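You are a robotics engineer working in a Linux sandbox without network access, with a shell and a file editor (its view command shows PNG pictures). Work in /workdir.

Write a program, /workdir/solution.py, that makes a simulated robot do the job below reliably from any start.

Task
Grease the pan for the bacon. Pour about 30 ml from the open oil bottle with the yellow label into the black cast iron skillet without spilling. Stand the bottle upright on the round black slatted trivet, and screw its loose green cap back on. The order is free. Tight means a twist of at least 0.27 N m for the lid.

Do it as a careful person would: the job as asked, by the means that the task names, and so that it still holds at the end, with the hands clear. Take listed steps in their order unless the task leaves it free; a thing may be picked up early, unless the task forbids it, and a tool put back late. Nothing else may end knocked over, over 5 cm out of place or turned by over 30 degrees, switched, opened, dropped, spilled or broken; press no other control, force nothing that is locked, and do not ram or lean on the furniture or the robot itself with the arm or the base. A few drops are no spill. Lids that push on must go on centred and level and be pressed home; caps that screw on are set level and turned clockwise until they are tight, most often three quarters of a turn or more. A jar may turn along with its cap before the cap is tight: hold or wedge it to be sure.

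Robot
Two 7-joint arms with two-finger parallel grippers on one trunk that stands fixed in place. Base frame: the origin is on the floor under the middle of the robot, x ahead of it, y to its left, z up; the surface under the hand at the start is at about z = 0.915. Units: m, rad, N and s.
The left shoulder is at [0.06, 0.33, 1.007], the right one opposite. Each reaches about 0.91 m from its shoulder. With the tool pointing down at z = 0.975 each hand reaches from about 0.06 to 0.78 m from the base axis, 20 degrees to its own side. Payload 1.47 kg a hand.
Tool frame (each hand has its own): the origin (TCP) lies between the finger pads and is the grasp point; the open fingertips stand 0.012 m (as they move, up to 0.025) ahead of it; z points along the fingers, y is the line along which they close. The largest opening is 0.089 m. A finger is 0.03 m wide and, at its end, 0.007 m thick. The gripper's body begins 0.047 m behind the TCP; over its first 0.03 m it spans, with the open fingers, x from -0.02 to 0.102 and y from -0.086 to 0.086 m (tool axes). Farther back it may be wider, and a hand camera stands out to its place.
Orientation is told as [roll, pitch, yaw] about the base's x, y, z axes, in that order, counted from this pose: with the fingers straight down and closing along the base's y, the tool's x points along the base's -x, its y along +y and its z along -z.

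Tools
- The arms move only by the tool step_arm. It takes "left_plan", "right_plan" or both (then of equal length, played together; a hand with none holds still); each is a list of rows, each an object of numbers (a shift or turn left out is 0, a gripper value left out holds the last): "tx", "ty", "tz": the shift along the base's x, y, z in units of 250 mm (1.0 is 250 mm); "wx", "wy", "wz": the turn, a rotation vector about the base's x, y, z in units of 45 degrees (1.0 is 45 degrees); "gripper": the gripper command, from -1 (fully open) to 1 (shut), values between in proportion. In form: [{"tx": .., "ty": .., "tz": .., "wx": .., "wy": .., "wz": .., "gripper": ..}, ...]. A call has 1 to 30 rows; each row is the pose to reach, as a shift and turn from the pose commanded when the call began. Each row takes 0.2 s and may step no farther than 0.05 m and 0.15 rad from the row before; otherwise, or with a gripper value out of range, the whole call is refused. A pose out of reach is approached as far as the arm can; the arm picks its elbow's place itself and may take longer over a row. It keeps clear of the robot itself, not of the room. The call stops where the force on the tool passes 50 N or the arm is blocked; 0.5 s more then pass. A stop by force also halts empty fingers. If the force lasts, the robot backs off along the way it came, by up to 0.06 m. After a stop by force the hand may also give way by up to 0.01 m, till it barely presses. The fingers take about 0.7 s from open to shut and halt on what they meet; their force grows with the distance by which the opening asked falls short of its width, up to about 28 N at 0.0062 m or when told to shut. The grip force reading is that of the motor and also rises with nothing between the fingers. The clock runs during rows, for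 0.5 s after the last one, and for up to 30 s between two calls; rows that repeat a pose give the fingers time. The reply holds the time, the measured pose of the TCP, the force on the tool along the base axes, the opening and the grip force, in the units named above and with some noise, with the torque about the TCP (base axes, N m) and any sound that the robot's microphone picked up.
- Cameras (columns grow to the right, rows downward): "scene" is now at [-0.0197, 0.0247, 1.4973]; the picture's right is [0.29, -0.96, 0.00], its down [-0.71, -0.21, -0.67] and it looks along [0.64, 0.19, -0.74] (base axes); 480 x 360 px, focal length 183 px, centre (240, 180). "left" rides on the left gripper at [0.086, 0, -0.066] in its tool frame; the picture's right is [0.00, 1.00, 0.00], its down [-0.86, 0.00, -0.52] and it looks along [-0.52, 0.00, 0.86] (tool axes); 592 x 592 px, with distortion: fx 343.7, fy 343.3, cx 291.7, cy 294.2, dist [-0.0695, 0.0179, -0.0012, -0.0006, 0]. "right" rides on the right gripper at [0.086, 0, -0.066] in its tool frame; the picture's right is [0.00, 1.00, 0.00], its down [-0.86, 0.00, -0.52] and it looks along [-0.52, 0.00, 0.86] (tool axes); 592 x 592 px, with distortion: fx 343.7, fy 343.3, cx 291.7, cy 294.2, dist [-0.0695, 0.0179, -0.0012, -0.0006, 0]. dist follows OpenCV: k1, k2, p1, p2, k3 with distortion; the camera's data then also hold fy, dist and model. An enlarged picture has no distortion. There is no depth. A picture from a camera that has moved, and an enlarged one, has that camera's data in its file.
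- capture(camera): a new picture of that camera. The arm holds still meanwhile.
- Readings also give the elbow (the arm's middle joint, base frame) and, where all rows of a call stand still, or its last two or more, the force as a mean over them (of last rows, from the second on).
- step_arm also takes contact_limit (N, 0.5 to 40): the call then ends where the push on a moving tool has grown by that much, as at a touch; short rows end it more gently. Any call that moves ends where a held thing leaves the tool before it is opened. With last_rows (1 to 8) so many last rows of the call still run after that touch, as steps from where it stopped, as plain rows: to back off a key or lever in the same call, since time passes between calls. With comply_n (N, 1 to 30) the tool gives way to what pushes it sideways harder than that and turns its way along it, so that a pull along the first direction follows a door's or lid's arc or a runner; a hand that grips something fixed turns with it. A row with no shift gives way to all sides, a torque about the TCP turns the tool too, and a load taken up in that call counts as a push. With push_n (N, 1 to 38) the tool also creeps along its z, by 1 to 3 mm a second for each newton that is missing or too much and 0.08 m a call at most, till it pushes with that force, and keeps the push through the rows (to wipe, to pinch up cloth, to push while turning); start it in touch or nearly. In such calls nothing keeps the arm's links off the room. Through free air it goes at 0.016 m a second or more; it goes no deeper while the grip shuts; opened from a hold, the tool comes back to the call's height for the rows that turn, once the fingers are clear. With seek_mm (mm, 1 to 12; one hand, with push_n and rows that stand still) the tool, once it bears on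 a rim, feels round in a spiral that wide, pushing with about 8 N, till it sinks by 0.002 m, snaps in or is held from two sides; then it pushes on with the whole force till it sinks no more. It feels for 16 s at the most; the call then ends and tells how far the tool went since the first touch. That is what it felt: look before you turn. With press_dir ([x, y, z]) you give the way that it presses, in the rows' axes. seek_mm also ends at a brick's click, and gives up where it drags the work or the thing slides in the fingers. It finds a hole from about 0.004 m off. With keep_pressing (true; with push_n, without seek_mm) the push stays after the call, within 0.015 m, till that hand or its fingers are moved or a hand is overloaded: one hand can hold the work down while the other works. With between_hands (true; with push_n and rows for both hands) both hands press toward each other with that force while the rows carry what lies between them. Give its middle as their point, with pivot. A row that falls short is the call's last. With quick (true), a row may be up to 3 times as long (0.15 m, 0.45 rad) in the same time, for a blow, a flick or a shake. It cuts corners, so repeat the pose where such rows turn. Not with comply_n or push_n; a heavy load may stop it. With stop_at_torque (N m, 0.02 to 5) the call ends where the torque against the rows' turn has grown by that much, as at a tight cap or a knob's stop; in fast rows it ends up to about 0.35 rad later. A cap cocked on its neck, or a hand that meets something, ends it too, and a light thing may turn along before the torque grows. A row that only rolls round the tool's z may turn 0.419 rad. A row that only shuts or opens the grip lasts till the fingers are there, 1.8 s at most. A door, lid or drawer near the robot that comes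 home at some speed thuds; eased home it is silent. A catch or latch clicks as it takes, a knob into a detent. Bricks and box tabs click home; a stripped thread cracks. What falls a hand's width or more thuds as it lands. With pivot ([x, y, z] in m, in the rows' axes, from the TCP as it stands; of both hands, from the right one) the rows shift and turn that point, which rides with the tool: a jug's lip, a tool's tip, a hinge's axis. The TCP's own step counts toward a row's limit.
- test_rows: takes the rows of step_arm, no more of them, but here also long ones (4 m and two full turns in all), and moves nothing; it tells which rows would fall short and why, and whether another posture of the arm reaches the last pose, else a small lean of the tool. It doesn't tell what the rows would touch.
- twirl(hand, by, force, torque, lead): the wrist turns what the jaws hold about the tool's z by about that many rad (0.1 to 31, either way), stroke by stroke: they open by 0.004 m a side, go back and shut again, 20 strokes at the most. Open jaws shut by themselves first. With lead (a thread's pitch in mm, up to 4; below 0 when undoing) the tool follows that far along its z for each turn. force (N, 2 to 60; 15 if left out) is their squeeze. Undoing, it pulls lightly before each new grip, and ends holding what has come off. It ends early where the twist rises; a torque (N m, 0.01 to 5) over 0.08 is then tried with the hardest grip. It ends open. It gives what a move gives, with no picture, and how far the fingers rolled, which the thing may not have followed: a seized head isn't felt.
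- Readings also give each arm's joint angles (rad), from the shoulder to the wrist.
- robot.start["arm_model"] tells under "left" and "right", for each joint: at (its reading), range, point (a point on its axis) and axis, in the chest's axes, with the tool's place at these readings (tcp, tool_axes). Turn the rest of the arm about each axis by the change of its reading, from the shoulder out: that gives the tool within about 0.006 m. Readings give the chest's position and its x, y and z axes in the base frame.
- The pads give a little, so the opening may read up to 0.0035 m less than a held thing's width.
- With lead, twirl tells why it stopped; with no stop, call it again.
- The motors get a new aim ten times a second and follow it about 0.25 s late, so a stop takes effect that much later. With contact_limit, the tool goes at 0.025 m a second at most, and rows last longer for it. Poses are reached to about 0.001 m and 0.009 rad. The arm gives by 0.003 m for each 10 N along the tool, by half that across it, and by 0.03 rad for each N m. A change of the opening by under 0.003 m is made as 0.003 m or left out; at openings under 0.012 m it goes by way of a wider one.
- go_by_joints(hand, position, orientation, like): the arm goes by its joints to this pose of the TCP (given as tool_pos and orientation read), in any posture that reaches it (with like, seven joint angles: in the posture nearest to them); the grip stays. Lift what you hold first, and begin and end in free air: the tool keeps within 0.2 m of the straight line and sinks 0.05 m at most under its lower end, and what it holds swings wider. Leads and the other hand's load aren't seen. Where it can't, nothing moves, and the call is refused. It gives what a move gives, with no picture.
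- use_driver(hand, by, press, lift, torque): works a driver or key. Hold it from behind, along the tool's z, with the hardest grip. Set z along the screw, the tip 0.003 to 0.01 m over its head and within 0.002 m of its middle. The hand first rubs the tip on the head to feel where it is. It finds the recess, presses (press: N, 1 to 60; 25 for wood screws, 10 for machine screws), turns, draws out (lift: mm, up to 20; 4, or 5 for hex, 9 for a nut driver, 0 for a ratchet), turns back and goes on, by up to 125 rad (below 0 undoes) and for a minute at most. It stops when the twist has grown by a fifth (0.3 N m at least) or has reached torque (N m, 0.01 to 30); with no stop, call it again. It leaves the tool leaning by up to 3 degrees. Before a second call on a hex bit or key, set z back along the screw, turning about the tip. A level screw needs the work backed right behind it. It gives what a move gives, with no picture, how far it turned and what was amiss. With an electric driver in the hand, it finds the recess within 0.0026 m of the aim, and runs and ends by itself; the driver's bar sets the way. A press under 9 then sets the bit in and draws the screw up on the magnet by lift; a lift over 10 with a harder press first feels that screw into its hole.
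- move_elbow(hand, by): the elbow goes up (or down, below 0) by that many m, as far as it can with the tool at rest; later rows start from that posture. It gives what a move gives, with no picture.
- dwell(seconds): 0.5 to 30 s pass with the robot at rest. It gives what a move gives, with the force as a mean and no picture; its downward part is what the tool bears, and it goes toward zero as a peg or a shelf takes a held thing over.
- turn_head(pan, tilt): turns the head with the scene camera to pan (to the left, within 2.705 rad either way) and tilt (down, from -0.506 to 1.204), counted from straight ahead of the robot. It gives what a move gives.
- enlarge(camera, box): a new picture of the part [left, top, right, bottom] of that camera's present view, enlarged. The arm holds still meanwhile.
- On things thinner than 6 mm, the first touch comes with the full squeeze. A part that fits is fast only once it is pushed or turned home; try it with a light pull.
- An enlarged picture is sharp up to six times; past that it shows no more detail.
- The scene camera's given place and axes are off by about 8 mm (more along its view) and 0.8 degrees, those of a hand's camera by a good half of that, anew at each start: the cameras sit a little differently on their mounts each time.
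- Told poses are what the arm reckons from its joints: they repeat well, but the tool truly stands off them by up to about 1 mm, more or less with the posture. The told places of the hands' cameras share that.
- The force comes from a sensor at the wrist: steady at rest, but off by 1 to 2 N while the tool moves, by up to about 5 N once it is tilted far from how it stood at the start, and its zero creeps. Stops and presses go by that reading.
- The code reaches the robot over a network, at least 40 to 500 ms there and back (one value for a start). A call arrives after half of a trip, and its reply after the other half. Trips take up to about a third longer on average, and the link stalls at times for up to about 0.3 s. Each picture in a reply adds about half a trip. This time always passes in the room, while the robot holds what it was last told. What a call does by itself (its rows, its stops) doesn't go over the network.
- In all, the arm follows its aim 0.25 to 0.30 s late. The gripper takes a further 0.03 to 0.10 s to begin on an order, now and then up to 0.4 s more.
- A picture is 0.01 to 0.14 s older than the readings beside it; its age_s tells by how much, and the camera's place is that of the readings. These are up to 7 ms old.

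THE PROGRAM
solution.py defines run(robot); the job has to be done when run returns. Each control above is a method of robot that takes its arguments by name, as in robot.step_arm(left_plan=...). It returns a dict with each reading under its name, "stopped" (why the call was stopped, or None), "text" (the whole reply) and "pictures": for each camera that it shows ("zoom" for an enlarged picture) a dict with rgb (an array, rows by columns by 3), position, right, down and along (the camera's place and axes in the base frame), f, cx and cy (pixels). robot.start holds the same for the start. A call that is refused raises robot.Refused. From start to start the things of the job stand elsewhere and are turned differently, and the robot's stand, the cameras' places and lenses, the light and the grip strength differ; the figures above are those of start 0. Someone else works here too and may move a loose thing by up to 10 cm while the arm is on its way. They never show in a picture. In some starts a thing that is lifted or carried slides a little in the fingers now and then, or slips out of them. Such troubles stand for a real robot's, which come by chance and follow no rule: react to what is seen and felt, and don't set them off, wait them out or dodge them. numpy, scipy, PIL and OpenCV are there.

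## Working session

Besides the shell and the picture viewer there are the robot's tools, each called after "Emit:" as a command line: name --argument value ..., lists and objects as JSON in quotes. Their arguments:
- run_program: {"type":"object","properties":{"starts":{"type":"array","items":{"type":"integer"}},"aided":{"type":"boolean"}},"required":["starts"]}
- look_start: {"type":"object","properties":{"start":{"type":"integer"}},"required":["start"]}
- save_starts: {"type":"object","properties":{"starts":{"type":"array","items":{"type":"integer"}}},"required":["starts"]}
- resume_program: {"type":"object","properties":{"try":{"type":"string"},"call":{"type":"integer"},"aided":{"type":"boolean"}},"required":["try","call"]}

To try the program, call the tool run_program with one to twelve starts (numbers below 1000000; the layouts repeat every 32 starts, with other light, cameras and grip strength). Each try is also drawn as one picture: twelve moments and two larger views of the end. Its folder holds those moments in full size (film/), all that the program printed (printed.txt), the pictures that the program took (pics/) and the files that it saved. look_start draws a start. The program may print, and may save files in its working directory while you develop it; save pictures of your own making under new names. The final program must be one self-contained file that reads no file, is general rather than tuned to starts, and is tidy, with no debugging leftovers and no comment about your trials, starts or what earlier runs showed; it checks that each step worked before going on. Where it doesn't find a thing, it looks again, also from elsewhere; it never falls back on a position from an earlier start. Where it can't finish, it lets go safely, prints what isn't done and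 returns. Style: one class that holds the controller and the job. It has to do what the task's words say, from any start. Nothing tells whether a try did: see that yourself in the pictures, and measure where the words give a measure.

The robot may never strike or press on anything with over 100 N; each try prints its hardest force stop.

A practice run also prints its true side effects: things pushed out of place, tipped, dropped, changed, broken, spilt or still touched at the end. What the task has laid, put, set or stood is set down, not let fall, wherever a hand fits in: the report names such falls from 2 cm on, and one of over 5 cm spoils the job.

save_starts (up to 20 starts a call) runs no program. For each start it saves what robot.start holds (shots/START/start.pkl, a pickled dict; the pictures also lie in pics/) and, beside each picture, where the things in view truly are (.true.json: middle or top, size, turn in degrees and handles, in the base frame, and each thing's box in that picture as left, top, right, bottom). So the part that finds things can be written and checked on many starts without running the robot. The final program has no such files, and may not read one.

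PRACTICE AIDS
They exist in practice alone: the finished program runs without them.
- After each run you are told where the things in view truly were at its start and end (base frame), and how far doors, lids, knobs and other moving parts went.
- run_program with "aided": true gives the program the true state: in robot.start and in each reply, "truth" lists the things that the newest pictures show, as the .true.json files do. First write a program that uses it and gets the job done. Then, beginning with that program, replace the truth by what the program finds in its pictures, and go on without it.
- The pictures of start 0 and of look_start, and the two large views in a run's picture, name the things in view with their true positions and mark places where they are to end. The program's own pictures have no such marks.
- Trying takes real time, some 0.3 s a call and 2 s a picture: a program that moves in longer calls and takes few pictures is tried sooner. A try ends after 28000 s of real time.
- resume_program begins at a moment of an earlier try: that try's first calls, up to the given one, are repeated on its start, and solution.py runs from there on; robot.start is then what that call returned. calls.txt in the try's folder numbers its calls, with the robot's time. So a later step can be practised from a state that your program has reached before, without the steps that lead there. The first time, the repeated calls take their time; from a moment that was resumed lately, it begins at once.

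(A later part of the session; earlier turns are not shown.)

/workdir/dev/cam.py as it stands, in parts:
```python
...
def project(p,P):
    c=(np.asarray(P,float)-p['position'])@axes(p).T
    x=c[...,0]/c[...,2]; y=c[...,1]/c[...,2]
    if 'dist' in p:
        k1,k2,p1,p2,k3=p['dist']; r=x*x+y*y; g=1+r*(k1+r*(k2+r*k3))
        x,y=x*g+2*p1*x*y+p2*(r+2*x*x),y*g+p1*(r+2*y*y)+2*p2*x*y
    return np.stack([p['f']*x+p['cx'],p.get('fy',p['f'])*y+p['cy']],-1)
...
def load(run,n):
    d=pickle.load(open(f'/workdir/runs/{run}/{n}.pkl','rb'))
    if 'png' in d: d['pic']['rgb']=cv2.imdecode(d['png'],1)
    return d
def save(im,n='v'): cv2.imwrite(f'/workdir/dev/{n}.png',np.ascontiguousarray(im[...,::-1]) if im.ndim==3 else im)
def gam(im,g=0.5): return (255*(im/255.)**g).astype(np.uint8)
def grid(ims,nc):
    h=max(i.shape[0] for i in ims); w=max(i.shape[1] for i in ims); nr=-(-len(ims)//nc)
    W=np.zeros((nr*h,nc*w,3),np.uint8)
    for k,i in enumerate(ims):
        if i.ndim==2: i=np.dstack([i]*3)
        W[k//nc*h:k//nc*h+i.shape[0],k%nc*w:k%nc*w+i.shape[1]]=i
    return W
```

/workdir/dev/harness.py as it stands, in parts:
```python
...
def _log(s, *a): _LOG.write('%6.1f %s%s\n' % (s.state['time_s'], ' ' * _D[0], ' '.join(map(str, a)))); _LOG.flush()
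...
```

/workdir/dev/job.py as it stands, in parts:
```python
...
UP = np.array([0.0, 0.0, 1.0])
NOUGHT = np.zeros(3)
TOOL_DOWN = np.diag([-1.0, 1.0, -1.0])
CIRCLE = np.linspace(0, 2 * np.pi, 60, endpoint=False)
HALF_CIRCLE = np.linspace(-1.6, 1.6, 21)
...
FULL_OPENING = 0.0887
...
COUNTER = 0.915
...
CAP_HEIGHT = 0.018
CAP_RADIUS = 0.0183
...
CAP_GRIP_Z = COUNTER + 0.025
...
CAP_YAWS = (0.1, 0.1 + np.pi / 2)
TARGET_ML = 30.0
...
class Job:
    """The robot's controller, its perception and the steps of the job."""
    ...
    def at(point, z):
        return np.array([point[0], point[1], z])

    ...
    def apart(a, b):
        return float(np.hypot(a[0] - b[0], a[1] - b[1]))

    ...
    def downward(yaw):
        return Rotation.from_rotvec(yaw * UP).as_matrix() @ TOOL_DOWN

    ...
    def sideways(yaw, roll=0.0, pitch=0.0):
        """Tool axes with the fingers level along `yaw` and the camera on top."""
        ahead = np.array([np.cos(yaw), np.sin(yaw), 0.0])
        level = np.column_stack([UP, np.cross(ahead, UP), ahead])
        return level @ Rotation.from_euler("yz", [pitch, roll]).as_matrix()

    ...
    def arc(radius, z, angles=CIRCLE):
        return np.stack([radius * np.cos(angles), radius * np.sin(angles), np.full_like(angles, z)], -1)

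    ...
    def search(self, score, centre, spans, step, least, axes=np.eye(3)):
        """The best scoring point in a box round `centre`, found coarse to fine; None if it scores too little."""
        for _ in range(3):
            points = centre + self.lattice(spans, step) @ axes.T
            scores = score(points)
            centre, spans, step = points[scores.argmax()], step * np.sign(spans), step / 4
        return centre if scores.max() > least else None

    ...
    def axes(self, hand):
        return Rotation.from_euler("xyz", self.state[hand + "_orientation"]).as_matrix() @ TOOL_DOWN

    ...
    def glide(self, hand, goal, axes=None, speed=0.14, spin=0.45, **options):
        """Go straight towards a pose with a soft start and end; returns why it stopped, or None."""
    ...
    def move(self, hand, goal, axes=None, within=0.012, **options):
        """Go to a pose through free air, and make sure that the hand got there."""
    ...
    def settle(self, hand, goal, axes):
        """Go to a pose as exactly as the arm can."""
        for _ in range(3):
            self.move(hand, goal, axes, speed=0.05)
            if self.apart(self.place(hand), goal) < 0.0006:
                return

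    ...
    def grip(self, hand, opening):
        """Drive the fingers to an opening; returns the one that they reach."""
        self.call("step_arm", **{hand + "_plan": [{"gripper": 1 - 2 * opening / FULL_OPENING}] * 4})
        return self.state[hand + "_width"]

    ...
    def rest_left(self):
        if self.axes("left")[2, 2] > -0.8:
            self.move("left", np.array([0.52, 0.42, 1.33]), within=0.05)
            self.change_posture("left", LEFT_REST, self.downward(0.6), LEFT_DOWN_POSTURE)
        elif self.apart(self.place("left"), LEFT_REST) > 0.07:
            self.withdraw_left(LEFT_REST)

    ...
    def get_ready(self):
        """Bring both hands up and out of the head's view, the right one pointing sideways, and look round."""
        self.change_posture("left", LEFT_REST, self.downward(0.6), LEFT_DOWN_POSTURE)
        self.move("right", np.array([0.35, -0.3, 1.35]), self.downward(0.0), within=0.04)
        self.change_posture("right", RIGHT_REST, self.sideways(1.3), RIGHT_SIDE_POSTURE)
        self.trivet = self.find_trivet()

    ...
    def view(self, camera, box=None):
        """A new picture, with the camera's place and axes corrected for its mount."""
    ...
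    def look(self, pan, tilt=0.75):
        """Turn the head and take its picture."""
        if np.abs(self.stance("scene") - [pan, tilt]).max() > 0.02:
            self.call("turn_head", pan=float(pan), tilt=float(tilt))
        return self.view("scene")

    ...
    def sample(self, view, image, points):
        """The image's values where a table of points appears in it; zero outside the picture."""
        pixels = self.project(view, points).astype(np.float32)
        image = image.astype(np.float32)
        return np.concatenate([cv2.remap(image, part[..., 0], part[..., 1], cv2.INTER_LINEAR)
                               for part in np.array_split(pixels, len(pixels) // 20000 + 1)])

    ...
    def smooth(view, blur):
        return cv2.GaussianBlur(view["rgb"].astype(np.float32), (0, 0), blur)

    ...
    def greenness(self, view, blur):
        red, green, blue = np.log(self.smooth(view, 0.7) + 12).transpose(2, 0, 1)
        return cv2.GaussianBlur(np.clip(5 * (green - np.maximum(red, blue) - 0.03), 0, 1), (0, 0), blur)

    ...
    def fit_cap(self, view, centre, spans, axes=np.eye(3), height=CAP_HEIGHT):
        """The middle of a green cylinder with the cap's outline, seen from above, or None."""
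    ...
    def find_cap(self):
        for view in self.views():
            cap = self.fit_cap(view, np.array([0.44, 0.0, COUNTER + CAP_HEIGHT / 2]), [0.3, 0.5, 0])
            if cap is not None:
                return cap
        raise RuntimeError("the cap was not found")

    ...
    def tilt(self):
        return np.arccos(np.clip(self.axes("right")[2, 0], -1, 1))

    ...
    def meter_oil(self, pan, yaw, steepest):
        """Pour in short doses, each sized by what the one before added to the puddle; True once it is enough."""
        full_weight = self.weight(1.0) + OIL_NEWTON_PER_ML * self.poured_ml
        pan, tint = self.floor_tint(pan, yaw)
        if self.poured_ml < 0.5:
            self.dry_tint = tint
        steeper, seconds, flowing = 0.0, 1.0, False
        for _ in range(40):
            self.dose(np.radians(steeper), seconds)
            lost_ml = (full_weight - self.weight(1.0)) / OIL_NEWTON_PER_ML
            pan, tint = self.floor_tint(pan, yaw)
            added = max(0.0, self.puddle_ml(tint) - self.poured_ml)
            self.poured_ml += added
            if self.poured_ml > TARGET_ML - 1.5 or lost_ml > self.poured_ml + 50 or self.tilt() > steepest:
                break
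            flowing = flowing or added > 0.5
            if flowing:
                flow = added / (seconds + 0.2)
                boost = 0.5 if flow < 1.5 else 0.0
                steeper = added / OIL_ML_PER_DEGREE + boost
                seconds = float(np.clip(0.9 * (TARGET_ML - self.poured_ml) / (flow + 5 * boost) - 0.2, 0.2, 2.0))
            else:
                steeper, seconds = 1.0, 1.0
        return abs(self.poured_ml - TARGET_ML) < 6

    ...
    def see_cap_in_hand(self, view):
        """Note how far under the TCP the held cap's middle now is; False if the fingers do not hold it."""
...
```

View /workdir/dev/v.png

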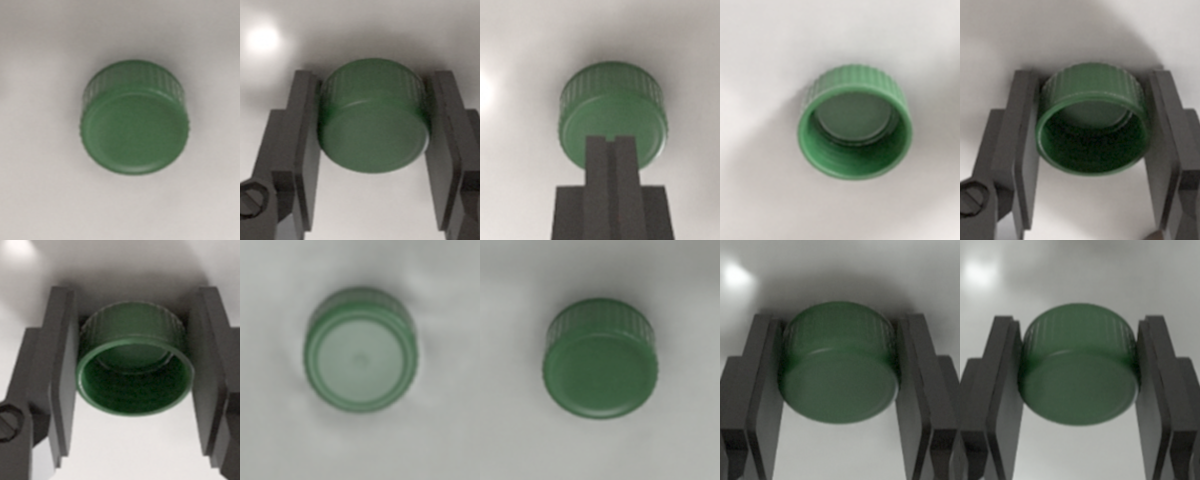

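```bash
cd /workdir; python - <<'EOF'
s=open('dev/job.py').read()
s=s.replace("lost_ml > self.poured_ml + 50 or","lost_ml > self.poured_ml + 150 or")
s=s.replace('''            if self.poured_ml > TARGET_ML - 1.5 or lost_ml > self.poured_ml + 150 or self.tilt() > steepest:
''','''            if self.poured_ml > TARGET_ML - 1.5 or lost_ml > self.poured_ml + 150 or self.tilt() > steepest:
''')
open('dev/job.py','w').write(s)
EOF
cat > dev/exp_flip.py <<'EOF'

def _true_lid(s):
    for cam in ('left', 'scene'):
        s.view(cam)
        for t in s.robot.truth or []:
            if t['name'].endswith('lid'): return np.array(t['centre']), t
    return None, None
def _tip(s, spot):
    yaw = -np.pi / 2
    ahead = np.array([0, -1.0, 0])
    early, late = (s.sideways(yaw, pitch=np.radians(a - 90)) for a in (-15, 75))
    s.grip('left', 0.05)
    place = s.at(spot, COUNTER + 0.029) + 0.008 * ahead
    s.settle('left', place, early)
    s.grip('left', 0.0)
    s.move('left', place + 0.02 * UP, speed=0.04)
    s.move('left', place + 0.02 * UP, late, spin=0.3)
    _log(s, 'JOINTS', s.state['left_joint angles'], s.state['left_elbow'])
    s.glide('left', s.at(place, COUNTER + 0.012), speed=0.01, contact_limit=4)
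    s.view('left'); s.look(0.0)
    s.grip('left', 0.05)
    s.view('left')
    s.grip('left', FULL_OPENING)
    s.move('left', s.at(place, 1.02), speed=0.05)
    s.move('left', s.at(place, 1.1), s.downward(CAP_YAWS[1]))
def _exp(s):
    s.get_ready()
    cap = s.find_cap(); home = cap.copy()
    for k in range(5):
        _log(s, 'STROKE', k)
        first, second = map(s.downward, CAP_YAWS)
        s.move('left', s.at(cap, 1.1), first, within=0.03)
        cap, t = _true_lid(s); _log(s, 'LID', t)
        s.move('left', s.at(cap, 0.985), first)
        s.view('left')
        s.grip('left', 0.062)
        s.glide('left', s.at(cap, CAP_GRIP_Z), first, speed=0.03, contact_limit=6)
        s.grip('left', 0.0); s.view('left')
        middle = s.at(s.place('left'), CAP_GRIP_Z)
        s.grip('left', 0.056)
        s.settle('left', middle, second)
        s.grip('left', 0.0); s.view('left')
        if k == 4: s.grip('left', FULL_OPENING); break
        _tip(s, middle)
        s.rest_left()
        s.look(0.0)
    s.rest_left()
Job.run = _exp
EOF
cat dev/job.py dev/harness.py dev/exp_flip.py > solution.py
```

```text
(no output)
```

Emit:
run_program --starts '[14,29,2]' --aided true

```text
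start 14: the program ran to its end; ended at 45 s after 23 calls; force stops 0; side effects: none; picture: runs/027_start14/film.png
truly, at the start (base frame, m): sunflower oil bottle middle [0.487, 0.303, 1.051], turned 130.0 degrees; cast iron skillet middle [0.758, -0.141, 0.954], turned 9.0 degrees; trivet top [0.384, -0.24, 0.933], turned -96.0 degrees; lid middle [0.36, -0.03, 0.924], turned -90.0 degrees; pepper mill middle [0.4, 0.4, 1.005], turned -90.0 degrees; trivet middle [0.384, -0.24, 0.924], turned -96.0 degrees
truly, at the end (base frame, m): sunflower oil bottle middle [0.487, 0.303, 1.051], turned 130.0 degrees; cast iron skillet middle [0.758, -0.141, 0.954], turned 9.0 degrees; trivet top [0.384, -0.24, 0.933], turned -96.0 degrees; lid middle [0.378, 0.015, 0.924], turned 34.0 degrees; trivet middle [0.384, -0.24, 0.924], turned -96.0 degrees; pepper mill middle [0.4, 0.4, 1.005], turned -90.0 degrees
Traceback (most recent call last):
  File "solution.py", line 1068, in run
    try: _run(_Proxy(robot))
         ~~~~^^^^^^^^^^^^^^^
  File "solution.py", line 995, in run
    Job(robot).run()
    ~~~~~~~~~~~~~~^^
  File "solution.py", line 1113, in _exp
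    _tip(s, middle)
    ~~~~^^^^^^^^^^^
  File "solution.py", line 1086, in _tip
    s.move('left', place + 0.02 * UP, late, spin=0.3)
    ~~~~~~^^^^^^^^^^^^^^^^^^^^^^^^^^^^^^^^^^^^^^^^^^^
  File "solution.py", line 173, in move
    raise RuntimeError(f"the {hand} hand did not get to {np.round(goal, 2)}: {stopped or 'out of reach'}")
RuntimeError: the left hand did not get to [ 0.36 -0.04  0.96]: stopped in row 19 (left hand): the held thing left the tool; the commanded pose is now the measured one

start 29: the program ran to its end; ended at 248 s after 134 calls; force stops 0; side effects: none; picture: runs/027_start29/film.png
truly, at the start (base frame, m): sunflower oil bottle middle [0.429, 0.018, 1.051], turned -144.0 degrees; cast iron skillet middle [0.772, -0.05, 0.954], turned 39.0 degrees; trivet top [0.324, -0.288, 0.933], turned -156.0 degrees; trivet middle [0.324, -0.288, 0.924], turned -156.0 degrees; lid middle [0.31, -0.03, 0.924], turned -90.0 degrees; pepper mill middle [0.35, 0.4, 1.005], turned -90.0 degrees
truly, at the end (base frame, m): sunflower oil bottle middle [0.446, 0.026, 1.051], turned -159.0 degrees; cast iron skillet middle [0.772, -0.05, 0.954], turned 39.0 degrees; trivet top [0.324, -0.288, 0.933], turned -156.0 degrees; pepper mill middle [0.35, 0.4, 1.005], turned -90.0 degrees; trivet middle [0.324, -0.288, 0.924], turned -156.0 degrees; lid middle [0.298, -0.125, 0.924], turned 7.0 degrees
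truly, parts that move: disposer button slides from 0 (shut) to 6 (open) mm: -0 at the start, -0 to -0 on the way, -0 at the end

start 2: the program ran to its end; ended at 225 s after 115 calls; force stops 0; side effects: oil/cap is still touched; picture: runs/027_start2/film.png
truly, at the start (base frame, m): sunflower oil bottle middle [0.454, 0.197, 1.051], turned 109.0 degrees; cast iron skillet middle [0.965, -0.213, 0.954], turned -6.0 degrees; trivet top [0.567, -0.331, 0.933], turned 133.0 degrees; lid middle [0.46, -0.13, 0.924], turned -90.0 degrees; pepper mill middle [0.5, 0.3, 1.005], turned -90.0 degrees
truly, at the end (base frame, m): sunflower oil bottle middle [0.454, 0.197, 1.051], turned 109.0 degrees; cast iron skillet middle [0.965, -0.213, 0.954], turned -6.0 degrees; lid middle [0.454, -0.178, 0.931], turned -63.0 degrees; trivet middle [0.567, -0.331, 0.924], turned 133.0 degrees
Traceback (most recent call last):
  File "solution.py", line 1068, in run
    try: _run(_Proxy(robot))
         ~~~~^^^^^^^^^^^^^^^
  File "solution.py", line 995, in run
    Job(robot).run()
    ~~~~~~~~~~~~~~^^
  File "solution.py", line 1113, in _exp
    _tip(s, middle)
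    ~~~~^^^^^^^^^^^
  File "solution.py", line 1085, in _tip
    s.move('left', place + 0.02 * UP, speed=0.04)
    ~~~~~~^^^^^^^^^^^^^^^^^^^^^^^^^^^^^^^^^^^^^^^
  File "solution.py", line 173, in move
    raise RuntimeError(f"the {hand} hand did not get to {np.round(goal, 2)}: {stopped or 'out of reach'}")
RuntimeError: the left hand did not get to [ 0.46 -0.19  0.96]: out of reach
```

```bash
cd /workdir; for s in 14 29 2; do echo == $s; grep "STROKE\|TRUE lid\|grip (left,0)\|JOINTS\|CALL" runs/027_start$s/trace.txt | cut -c1-200; done
```

```text
== 14
   8.2 STROKE 0
  14.2 TRUE lid [0.36, -0.03, 0.924] -90.0 0 
  24.2 grip (left,0) -> 0.0364
  33.1 grip (left,0) -> 0.0364
  39.1 grip (left,0) -> 0.0364
  45.0 CALL 23 step_arm [0.4402, -0.2601, 1.3202] [0.3612, -0.0379, 0.9644] ['stopped in row 19 (left hand): the held thing left the tool; the commanded pose is now the measured one']
== 29
   8.1 STROKE 0
  14.0 TRUE lid [0.31, -0.03, 0.924] -90.0 0 
  22.6 grip (left,0) -> 0.0363
  30.4 grip (left,0) -> 0.0363
  35.5 grip (left,0) -> 0.0363
  42.8 JOINTS [1.045, -0.279, -0.415, 2.717, 1.881, 0.892, -2.525] [0.0611, 0.371, 1.302]
  45.7 CALL 24 step_arm [0.4403, -0.2597, 1.3202] [0.311, -0.0376, 0.9467] ["stopped in row 12 (left hand): the force on the tool changed by as much as was asked; the commanded pose now lies on the ro
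  45.7 TRUE lid [0.311, -0.053, 0.94] -93.0 86 in hand [-0.0025, 0.0, 0.0166]
  47.8 TRUE lid [0.319, -0.016, 0.924] 68.0 180 in hand [-0.0276, -0.0088, -0.0153]
  60.9 STROKE 1
  73.9 grip (left,0) -> 0.0363
  81.8 grip (left,0) -> 0.0359
  81.8 TRUE lid [0.32, -0.021, 0.924] 68.0 180 in hand [0.0048, -0.0001, 0.0157]
  86.7 grip (left,0) -> 0.0359
  94.0 JOINTS [1.473, -0.408, -0.866, 2.71, 1.77, 0.733, -2.539] [0.092, 0.4189, 1.289]
  96.8 CALL 52 step_arm [0.4403, -0.2597, 1.3202] [0.3193, -0.0249, 0.9465] ["stopped in row 11 (left hand): the force on the tool changed by as much as was asked; the commanded pose now lies on the r
  96.8 TRUE lid [0.319, -0.045, 0.944] 0.0 90 in hand [0.0029, 0.0003, 0.0201]
  98.9 TRUE lid [0.305, -0.079, 0.924] 11.0 180 in hand [-0.0075, 0.0141, 0.0594]
 112.0 STROKE 2
 125.2 grip (left,0) -> 0.0363
 133.1 grip (left,0) -> 0.0363
 138.2 grip (left,0) -> 0.0357
 145.5 JOINTS [1.503, -0.216, -0.709, 2.609, 2.023, 0.77, -2.581] [0.0921, 0.3558, 1.302]
 148.4 CALL 80 step_arm [0.4403, -0.2596, 1.3202] [0.3048, -0.0874, 0.9461] ["stopped in row 12 (left hand): the force on the tool changed by as much as was asked; the commanded pose now lies on the r
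 148.4 TRUE lid [0.305, -0.108, 0.938] 0.0 91 in hand [-0.0023, -0.0002, 0.022]
 150.3 TRUE lid [0.298, -0.106, 0.933] 0.0 90 in hand [-0.0077, 0.007, 0.0214]
 163.8 STROKE 3
 177.5 grip (left,0) -> 0.0181
 185.5 grip (left,0) -> 0.0359
 190.6 grip (left,0) -> 0.0376
 197.9 JOINTS [1.902, -0.216, -1.023, 2.546, 2.112, 0.691, -2.655] [0.114, 0.35, 1.299]
 200.9 CALL 108 step_arm [0.4404, -0.2597, 1.3202] [0.2984, -0.1138, 0.946] ["stopped in row 12 (left hand): the force on the tool changed by as much as was asked; the commanded pose now lies on the r
 200.9 TRUE lid [0.298, -0.125, 0.938] 6.0 5 in hand [-0.0047, 0.0004, 0.0129]
 202.8 TRUE lid [0.298, -0.125, 0.924] 7.0 0 in hand [-0.0184, 0.0002, 0.0166]
 216.7 STROKE 4
 230.5 grip (left,0) -> 0.0363
 238.4 grip (left,0) -> 0.0363
== 2
   7.7   TRUE lid [0.46, -0.13, 0.924] -90.0 0 
   7.7 STROKE 0
  23.9 grip (left,0) -> 0.0363
  32.4 grip (left,0) -> 0.0363
  39.0 grip (left,0) -> 0.0363
  46.5 JOINTS [0.571, 0.281, 0.045, 2.096, 1.845, 0.953, -2.389] [0.17, 0.2569, 1.2741]
  49.6 CALL 25 step_arm [0.4401, -0.2601, 1.3203] [0.4601, -0.1372, 0.9468] ["stopped in row 11 (left hand): the force on the tool changed by as much as was asked; the commanded pose now lies on the r
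  49.6 TRUE lid [0.459, -0.158, 0.938] 52.0 90 in hand [-0.0031, 0.0012, 0.0224]
  52.1 TRUE lid [0.464, -0.131, 0.924] 74.0 180 in hand [-0.0236, -0.0039, -0.0002]
  67.0 STROKE 1
  82.6 grip (left,0) -> 0.0363
  91.3 grip (left,0) -> 0.0359
  91.3 TRUE lid [0.464, -0.137, 0.924] 73.0 180 in hand [0.0054, 0.001, 0.0167]
  99.4 grip (left,0) -> 0.0363
 106.9 JOINTS [0.853, 0.295, -0.267, 2.091, 1.883, 1.023, -2.361] [0.1579, 0.2379, 1.2729]
 110.1 CALL 55 step_arm [0.4401, -0.26, 1.3203] [0.4641, -0.1389, 0.9471] ["stopped in row 12 (left hand): the force on the tool changed by as much as was asked; the commanded pose now lies on the row
 110.1 TRUE lid [0.463, -0.16, 0.945] -1.0 90 in hand [0.0034, 0.0012, 0.0209]
 112.7 TRUE lid [0.466, -0.159, 0.933] 1.0 90 in hand [-0.0085, -0.0016, 0.023]
 127.7 STROKE 2
 143.5 grip (left,0) -> 0.0185
 153.2 grip (left,0) -> 0.0359
 153.2 TRUE lid [0.464, -0.159, 0.933] 4.0 90 in hand [-0.0003, 0.0013, 0.0065]
 161.4 grip (left,0) -> 0.0363
 163.0 CALL 84 step_arm [0.4401, -0.2601, 1.3203] [0.4653, -0.1646, 0.9587] ['left hand out of reach, approached as far as the arm can: row 3 (row 3: the arm is stretched; short by 0.006 m and 0.0 rad
 169.1 JOINTS [1.096, 0.375, -0.49, 2.025, 1.953, 1.058, -2.316] [0.1509, 0.2069, 1.2629]
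 172.2 CALL 86 step_arm [0.4401, -0.2601, 1.3203] [0.466, -0.1675, 0.9467] ["stopped in row 12 (left hand): the force on the tool changed by as much as was asked; the commanded pose now lies on the ro
 172.2 TRUE lid [0.465, -0.178, 0.94] -58.0 1 in hand [-0.0037, 0.0011, 0.0119]
 174.7 TRUE lid [0.458, -0.178, 0.924] -64.0 0 in hand [-0.0193, 0.008, 0.0161]
 183.4 CALL 93 step_arm [0.4401, -0.2601, 1.3203] [0.4659, -0.1656, 1.0965] ['left hand out of reach, approached as far as the arm can: row 15 (row 15: the arm is stretched; short by 0.003 m and 0.035
 190.0 STROKE 3
 195.9 CALL 97 step_arm [0.4401, -0.2601, 1.3203] [0.464, -0.1553, 1.1] ['left hand out of reach, approached as far as the arm can: row 24 (row 24: the arm is stretched; short by 0.004 m and 0.017 rad
 205.4 grip (left,0) -> 0.0363
 214.0 grip (left,0) -> 0.0359
 218.9 CALL 111 step_arm [0.4401, -0.2601, 1.3202] [0.4571, -0.1829, 0.9421] ['left hand out of reach, approached as far as the arm can: row 2 (row 2: the arm is stretched; short by 0.003 m and 0.035 
 220.1 CALL 112 step_arm [0.4401, -0.2601, 1.3203] [0.4566, -0.1818, 0.9429] ['left hand out of reach, approached as far as the arm can: row 2 (row 2: the arm is stretched; short by 0.004 m and 0.017 
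 222.2 grip (left,0) -> 0.0359
 223.6 CALL 114 step_arm [0.4401, -0.2601, 1.3203] [0.4559, -0.1813, 0.9469] ['left hand out of reach, approached as far as the arm can: row 2 (row 2: the arm is stretched; short by 0.012 m and 0.0 ra
 224.8 CALL 115 step_arm [0.4401, -0.2601, 1.3203] [0.4549, -0.1809, 0.9504] ['left hand out of reach, approached as far as the arm can: row 2 (row 2: the arm is stretched; short by 0.01 m and 0.0 rad
```

View /workdir/runs/027_start29/film.png

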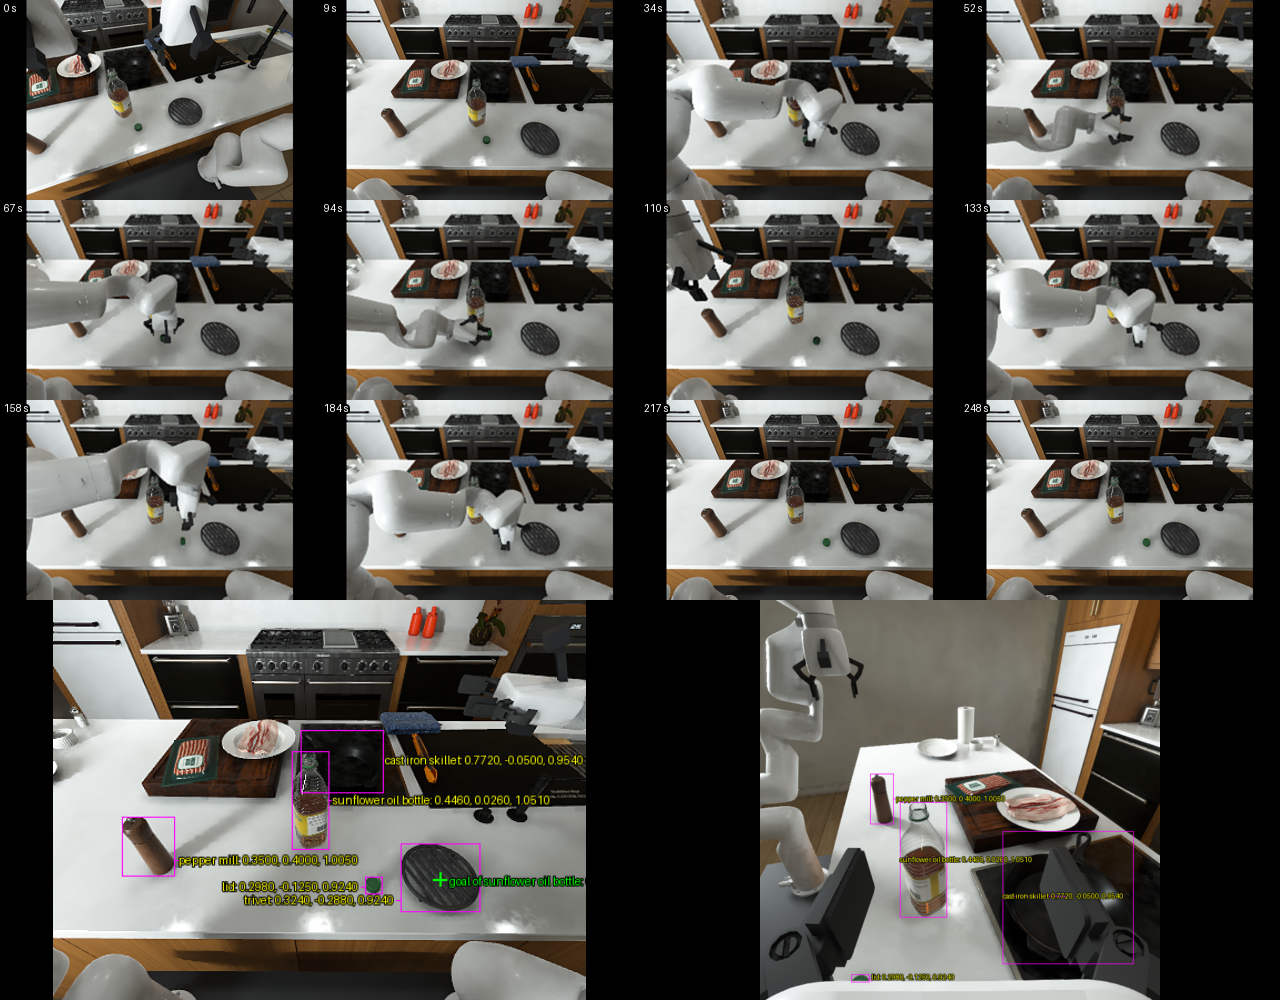

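```bash
cd /workdir/dev; cat > cc.py <<'EOF'
from cam import *
import glob
ims=[]
for run in ('027_start29','027_start2'):
    for f in sorted(glob.glob('/workdir/runs/%s/v*.pkl'%run)):
        d=load(run,f[-8:-4]); p=d['pic']
        t=[t for t in d['truth'] or [] if t['name'].endswith('lid')]
        if not t or not 60<t[0]['tilt']<120 or t[0]['centre'][2]>0.935: continue
        c=t[0]['centre']
        uv=project(p,c); h=int(0.04*p['f']/np.linalg.norm(np.array(c)-p['position']))
        im=cv2.getRectSubPix(p['rgb'],(2*h,2*h),tuple(map(float,uv)))
        im=cv2.resize(gam(im,0.6),(200,200),interpolation=cv2.INTER_CUBIC); cv2.putText(im,run[-2:]+f[-8:-4],(2,14),0,0.5,(255,0,0)); ims.append(im)
save(grid(ims,6))
EOF
python cc.py
```

```text
(no output)
```

View /workdir/dev/v.png

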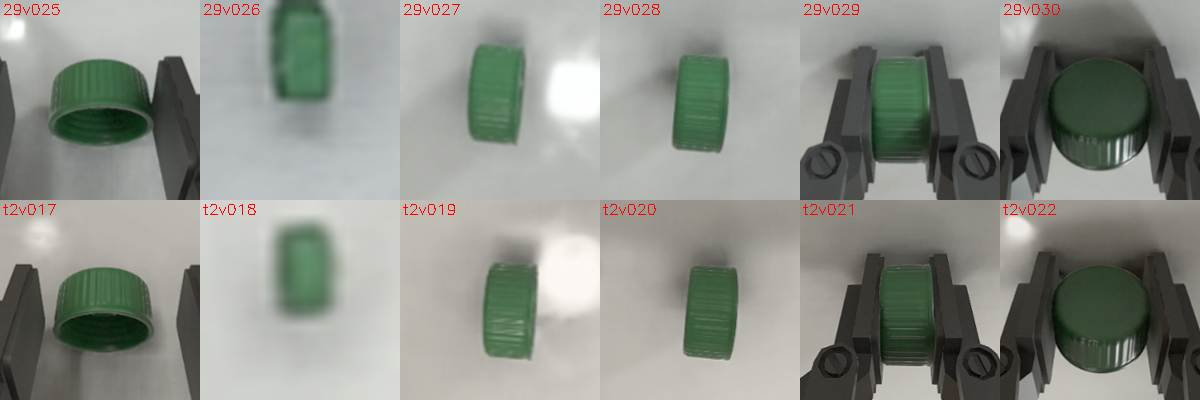

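```bash
cd /workdir/dev; cat > cu.py <<'EOF'
from cam import *
import glob,sys,job,warnings
warnings.simplefilter('ignore')
from job import *
J=Job.__new__(Job)
rows=[]
for r in sorted(sum([glob.glob('/workdir/runs/%s_*'%a) for a in sys.argv[1:]],[])):
    run=r.split('/')[-1]
    for f in sorted(glob.glob(r+'/v*.pkl')):
        d=pickle.load(open(f,'rb'))
        if d['camera']!='left' or not 0.03<d['st']['left_width']<0.042 or d['st']['left_tool_pos'][2]>0.945: continue
        t=[t for t in d['truth'] or [] if t['name'].endswith('lid')]
        if not t: continue
        d=load(run,f[-8:-4]); v=d['pic']; J.state=d['st']; J.cap_depth=np.nan
        ok=J.see_cap_in_hand(v)
        ax=J.axes('left'); R=ax@TOOL_DOWN
        top=J.at(J.place('left'),COUNTER+CAP_HEIGHT)
        if ok: top=J.place('left')+(J.cap_depth+0.001-0.009)*ax[:,2]
        light=np.log(J.smooth(v,1.0)[...,1]+10)
        far=HALF_CIRCLE*0.6
        prof=[J.sample(v,light,top+(J.arc(rr,0,far)@R.T)[None]).mean() for rr in np.arange(0.004,0.019,0.001)]
        disc=np.concatenate([J.arc(rr,0) for rr in (0.003,0.006,0.009,0.012)])
        val=J.sample(v,light,top+(disc@R.T)[None])[0]
        A=np.c_[np.ones(len(disc)),disc[:,:2]]; res=val-A@np.linalg.lstsq(A,val,rcond=None)[0]
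        rows.append((t[0]['tilt'],run[-9:],f[-8:-4],ok,J.cap_depth,val.std(),res.std(),max(prof[10:14])-np.mean(prof[3:8]),np.round(np.array(prof)-prof[0],1)))
rows.sort(key=lambda r:(r[0]>10,r[0],r[6]))
up=[r for r in rows if r[0]<=10]; print(len(up),'upright; depth',np.nanmin([r[4] for r in up]),np.nanmax([r[4] for r in up]),'std',max(r[5] for r in up),'res',max(r[6] for r in up),'rim',max(r[7] for r in up))
for r in sorted(up,key=lambda r:r[6])[-4:]+[r for r in rows if r[0]>10]: print(*r[:4],'%.4f %.3f %.3f %.2f'%r[4:8],r[8])
EOF
python cu.py 024 025 026 027
```

```text
47 upright; depth 0.014937500000000055 0.019437500000000073 std 0.1765265 res 0.10400455686855711 rim 1.2734118
0 5_start10 v062 True 0.0185 0.142 0.103 0.87 [ 0.   0.   0.   0.   0.   0.   0.   0.  -0.  -0.1 -0.1  0.   0.5  0.9  0.9]
0 5_start26 v060 True 0.0176 0.177 0.103 0.88 [ 0.  -0.   0.   0.   0.   0.   0.   0.  -0.  -0.  -0.   0.1  0.5  0.9  1. ]
0 6_start10 v035 True 0.0168 0.146 0.104 0.90 [ 0.   0.   0.   0.   0.   0.   0.   0.  -0.  -0.  -0.   0.1  0.5  0.9  1. ]
0 25_start2 v065 True 0.0176 0.173 0.104 0.92 [ 0.   0.   0.   0.   0.   0.   0.   0.  -0.  -0.   0.   0.2  0.7  0.9  1. ]
90 27_start2 v022 True 0.0019 0.342 0.297 0.40 [ 0.  -0.   0.   0.1  0.1  0.1  0.1  0.1  0.2  0.2  0.2  0.   0.2  0.5  0.8]
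90 7_start29 v030 True 0.0037 0.396 0.335 0.28 [ 0.   0.  -0.   0.1  0.1  0.1  0.1  0.2  0.2  0.2  0.2  0.1  0.2  0.4  0.6]
180 7_start29 v013 True 0.0152 0.162 0.089 1.86 [0.  0.  0.1 0.1 0.  0.1 0.1 0.1 0.1 0.4 0.8 1.3 1.8 1.9 1.9]
180 7_start29 v014 True 0.0193 0.100 0.099 1.95 [0.  0.  0.  0.  0.  0.1 0.  0.  0.1 0.1 0.4 0.9 1.4 2.  2.2]
180 27_start2 v014 True 0.0180 0.100 0.100 2.11 [ 0.  -0.  -0.1 -0.   0.  -0.  -0.  -0.   0.   0.1  0.5  1.   1.6  2.1  2.2]
180 7_start29 v022 True 0.0144 0.107 0.100 2.28 [ 0.  -0.  -0.   0.   0.   0.   0.   0.   0.1  0.6  1.2  1.8  2.2  2.3  2.3]
180 27_start2 v013 True 0.0133 0.157 0.103 2.04 [0.  0.  0.  0.  0.  0.  0.1 0.1 0.2 0.6 1.  1.7 2.1 2.1 2.1]
180 7_start29 v021 True 0.0154 0.208 0.108 1.92 [0.  0.  0.  0.  0.1 0.1 0.1 0.1 0.1 0.4 0.8 1.3 1.8 2.  2. ]
180 6_start14 v136 True 0.0148 0.174 0.169 2.33 [0.  0.  0.1 0.1 0.1 0.1 0.2 0.2 0.3 0.7 1.3 2.  2.3 2.5 2.5]
180 6_start14 v085 True 0.0147 0.200 0.200 1.91 [0.  0.  0.1 0.1 0.1 0.2 0.2 0.2 0.3 0.7 1.2 1.7 2.  2.1 2.1]
180 6_start14 v132 False nan 0.395 0.204 0.27 [ 0.  -0.1 -0.2 -0.2 -0.2 -0.2 -0.1 -0.  -0.  -0.   0.   0.1  0.1  0.1  0.2]
```

```bash
cd /workdir/dev; python - <<'EOF'
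s=open('cu.py').read()
a=s.index("        far=HALF"); b=s.index("rows.sort")
s=s[:a]+'''        S=lambda pts: J.sample(v,light,top+(pts@R.T)[None])[0]
        inner=np.median(S(np.concatenate([J.arc(rr,0,HALF_CIRCLE*0.6) for rr in (0.006,0.009)])))
        wall=np.median(S(np.concatenate([J.arc(CAP_RADIUS,z,np.pi+HALF_CIRCLE*0.6) for z in (-0.006,-0.01)])))
        lip=np.max([np.median(S(J.arc(rr,0,np.pi+HALF_CIRCLE*0.8))) for rr in (0.015,0.016,0.017,0.018)])
        rows.append((t[0]['tilt'],run[-9:],f[-8:-4],ok,J.cap_depth,wall-inner,lip-inner))
for name,sel in (('up',[r for r in rows if r[0]<=10]),('side',[r for r in rows if 10<r[0]<150]),('down',[r for r in rows if r[0]>=150])):
    print(name,'wall',np.sort(np.round([r[5] for r in sel],2))[[0,1,-2,-1]],'lip',np.sort(np.round([r[6] for r in sel],2))[[0,1,-2,-1]],'depth',np.sort([r[4] for r in sel])[[0,1,-2,-1]])
'''
open('cu.py','w').write(s)
EOF
python cu.py 024 025 026 027
cat > cb.py <<'EOF'
from cam import *
import glob,sys,job,warnings
warnings.simplefilter('ignore')
from job import *
J=Job.__new__(Job)
def blob(view,centre,spans,mask=None):
    image=J.greenness(view,0.007*view['f']/np.linalg.norm(centre-view['eye']))
    def match(points):
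        s=J.sample(view,image,points[:,None]+np.r_[[NOUGHT],J.arc(0.04,0.0,CIRCLE[::4])])
        s=s[:,0]-s[:,1:].max(1)
        return s if mask is None else s*(np.linalg.norm(points[:,:2]-mask[:2],axis=1)>0.05)
    p=J.search(match,J.at(centre,COUNTER+0.014),spans,0.004,-9); return p,match(p[None])[0]
out=[]
for r in sorted(sum([glob.glob('/workdir/runs/%s_*'%a) for a in sys.argv[1:]],[])):
    run=r.split('/')[-1]; k=0
    for f in sorted(glob.glob(r+'/v*.pkl')):
        d=pickle.load(open(f,'rb'))
        t=[t for t in d['truth'] or [] if t['name'].endswith('lid')]
        if not t or t[0]['centre'][2]>0.935 or d['camera']=='right' or d['pic']['f']>400: continue
        if d['camera']=='left' and (d['st']['left_width']<0.08 or d['st']['left_tool_pos'][2]>1.11 or d['st']['left_tool_pos'][2]<0.97): continue
        if d['camera']=='scene' and d['st']['left_tool_pos'][2]<1.3: continue
        if t[0]['tilt']<10:
            k+=1
            if k>4: continue
        d=load(run,f[-8:-4]); v=d['pic']; c=np.array(t[0]['centre'])
        ce,sp=(np.array([0.44,0,0.924]),[0.3,0.5,0]) if d['camera']=='scene' else (J.at(c,0.924)+[0.01,0.01,0],[0.12,0.12,0])
        p,s=blob(v,ce,sp); q,s2=blob(v,ce,sp,c); fl=J.fit_cap(v,ce,sp)
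        out.append((d['camera'],t[0]['tilt'],s,s2,J.apart(p,c)))
        if 10<t[0]['tilt']<170 or s2>0.3 or s<0.5 or fl is None: print(run[-9:],f[-8:-4],d['camera'],t[0]['tilt'],'blob %.2f err %.4f other %.2f'%(s,J.apart(p,c),s2),q[:2],'flat',None if fl is None else '%.4f'%J.apart(fl,c))
for cam in ('scene','left'):
    o=np.array([x[1:] for x in out if x[0]==cam]); print(cam,len(o),'min',o[:,1].min(),'fp',o[:,2].max(),'err',o[:,3].max())
EOF
python cb.py 025 026 027
```

```text
up wall [-0.58 -0.57  0.01  0.4 ] lip [-0.51 -0.49 -0.    0.3 ] depth [0.0149 0.0155 0.019  0.0194]
side wall [-0.36 -0.21 -0.36 -0.21] lip [-0.22 -0.13 -0.22 -0.13] depth [0.0019 0.0037 0.0019 0.0037]
down wall [0.66 0.72 1.1  1.2 ] lip [0.2  0.43 0.79 0.84] depth [0.0133 0.0144 0.0193    nan]
6_start14 v181 scene 180 blob 0.98 err 0.0114 other 0.39 [ 0.709  -0.3888] flat 0.0118
27_start2 v018 scene 90 blob 0.81 err 0.0203 other 0.00 [ 0.5643 -0.3165] flat 0.0247
27_start2 v019 left 90 blob 0.85 err 0.0040 other 0.00 [ 0.351 -0.274] flat None
27_start2 v020 left 90 blob 0.84 err 0.0093 other 0.00 [ 0.351 -0.274] flat None
7_start29 v026 scene 90 blob 0.92 err 0.0233 other 0.08 [0.745  0.3775] flat 0.0250
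7_start29 v027 left 90 blob 0.88 err 0.0010 other 0.00 [ 0.248  -0.2157] flat None
7_start29 v028 left 90 blob 0.85 err 0.0061 other 0.00 [ 0.2537 -0.2115] flat None
scene 25 min 0.8067643642425537 fp 0.39498016238212585 err 0.023264780248263704
left 58 min 0.5072788000106812 fp 0.004603028297424316 err 0.012412191587306392
```

```bash
cd /workdir/dev; cat >> cu.py <<'EOF'
up=sorted([r for r in rows if r[0]<=10],key=lambda r:-r[5])[:3]+sorted([r for r in rows if r[0]>150],key=lambda r:r[5])[:2]
ims=[]
for r in up:
    run=[x.split('/')[-1] for x in glob.glob('/workdir/runs/02[4-9]*'+r[1][2:]) if x.endswith(r[1])][0]
    d=load(run,r[2]); p=d['pic']; print(r)
    uv=project(p,np.array(d['st']['left_tool_pos'])-[0,0,0.016]); ims.append(cv2.resize(gam(cv2.getRectSubPix(p['rgb'],(180,180),tuple(map(float,uv))),0.6),(240,240)))
save(grid(ims,5))
EOF
python cu.py 024 025 026 027 | tail -5
```

```text
(0, '7_start29', 'v037', True, np.float64(0.01606249999999999), np.float32(0.40286446), np.float32(0.29938745))
(0, '7_start29', 'v005', True, np.float64(0.017187499999999946), np.float32(0.01321125), np.float32(-0.07088637))
(0, '27_start2', 'v029', True, np.float64(0.015500000000000055), np.float32(0.0033142567), np.float32(-0.00483799))
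(180, '7_start29', 'v013', True, np.float64(0.01521875000000003), np.float32(0.6624341), np.float32(0.43474483))
(180, '27_start2', 'v013', True, np.float64(0.013250000000000008), np.float32(0.7159369), np.float32(0.20341587))
```

View /workdir/dev/v.png

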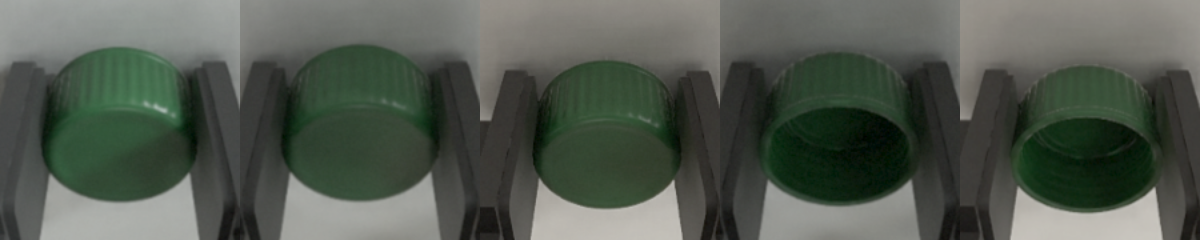

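```bash
cd /workdir/dev; for ch in ".mean(2)" "[...,0]" "[...,::2].mean(2)"; do for off in 10 4; do sed "s/light=np.log(J.smooth(v,1.0)\[...,1\]+10)/light=np.log(J.smooth(v,1.0)$ch+$off)/" cu.py | sed '/^up=sorted/,$d' > cu2.py; echo "$ch $off"; python cu2.py 024 025 026 027 | grep -v side | cut -c1-70; done; done
```

```text
.mean(2) 10
up wall [-0.51 -0.49 -0.    0.37] lip [-0.44 -0.42 -0.08  0.18] depth 
down wall [0.69 0.8  1.07 1.19] lip [0.38 0.46 0.84 0.86] depth [0.013
.mean(2) 4
up wall [-0.58 -0.57 -0.01  0.43] lip [-0.5  -0.49 -0.09  0.22] depth 
down wall [1.01 1.09 1.54 1.65] lip [0.56 0.7  1.26 1.28] depth [0.013
[...,0] 10
up wall [-0.39 -0.38  0.03  0.31] lip [-0.34 -0.33 -0.04  0.03] depth 
down wall [0.72 0.86 1.18 1.2 ] lip [0.44 0.49 0.93 0.96] depth [0.013
[...,0] 4
up wall [-0.46 -0.46  0.04  0.39] lip [-0.42 -0.39 -0.05  0.04] depth 
down wall [1.16 1.31 1.77 1.79] lip [0.78 0.81 1.42 1.48] depth [0.013
[...,::2].mean(2) 10
up wall [-0.44 -0.44 -0.    0.34] lip [-0.38 -0.37 -0.06  0.09] depth 
down wall [0.71 0.85 1.11 1.18] lip [0.45 0.46 0.86 0.92] depth [0.013
[...,::2].mean(2) 4
up wall [-0.52 -0.52 -0.    0.42] lip [-0.45 -0.44 -0.07  0.12] depth 
down wall [1.12 1.26 1.69 1.74] lip [0.7  0.83 1.36 1.38] depth [0.013
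```

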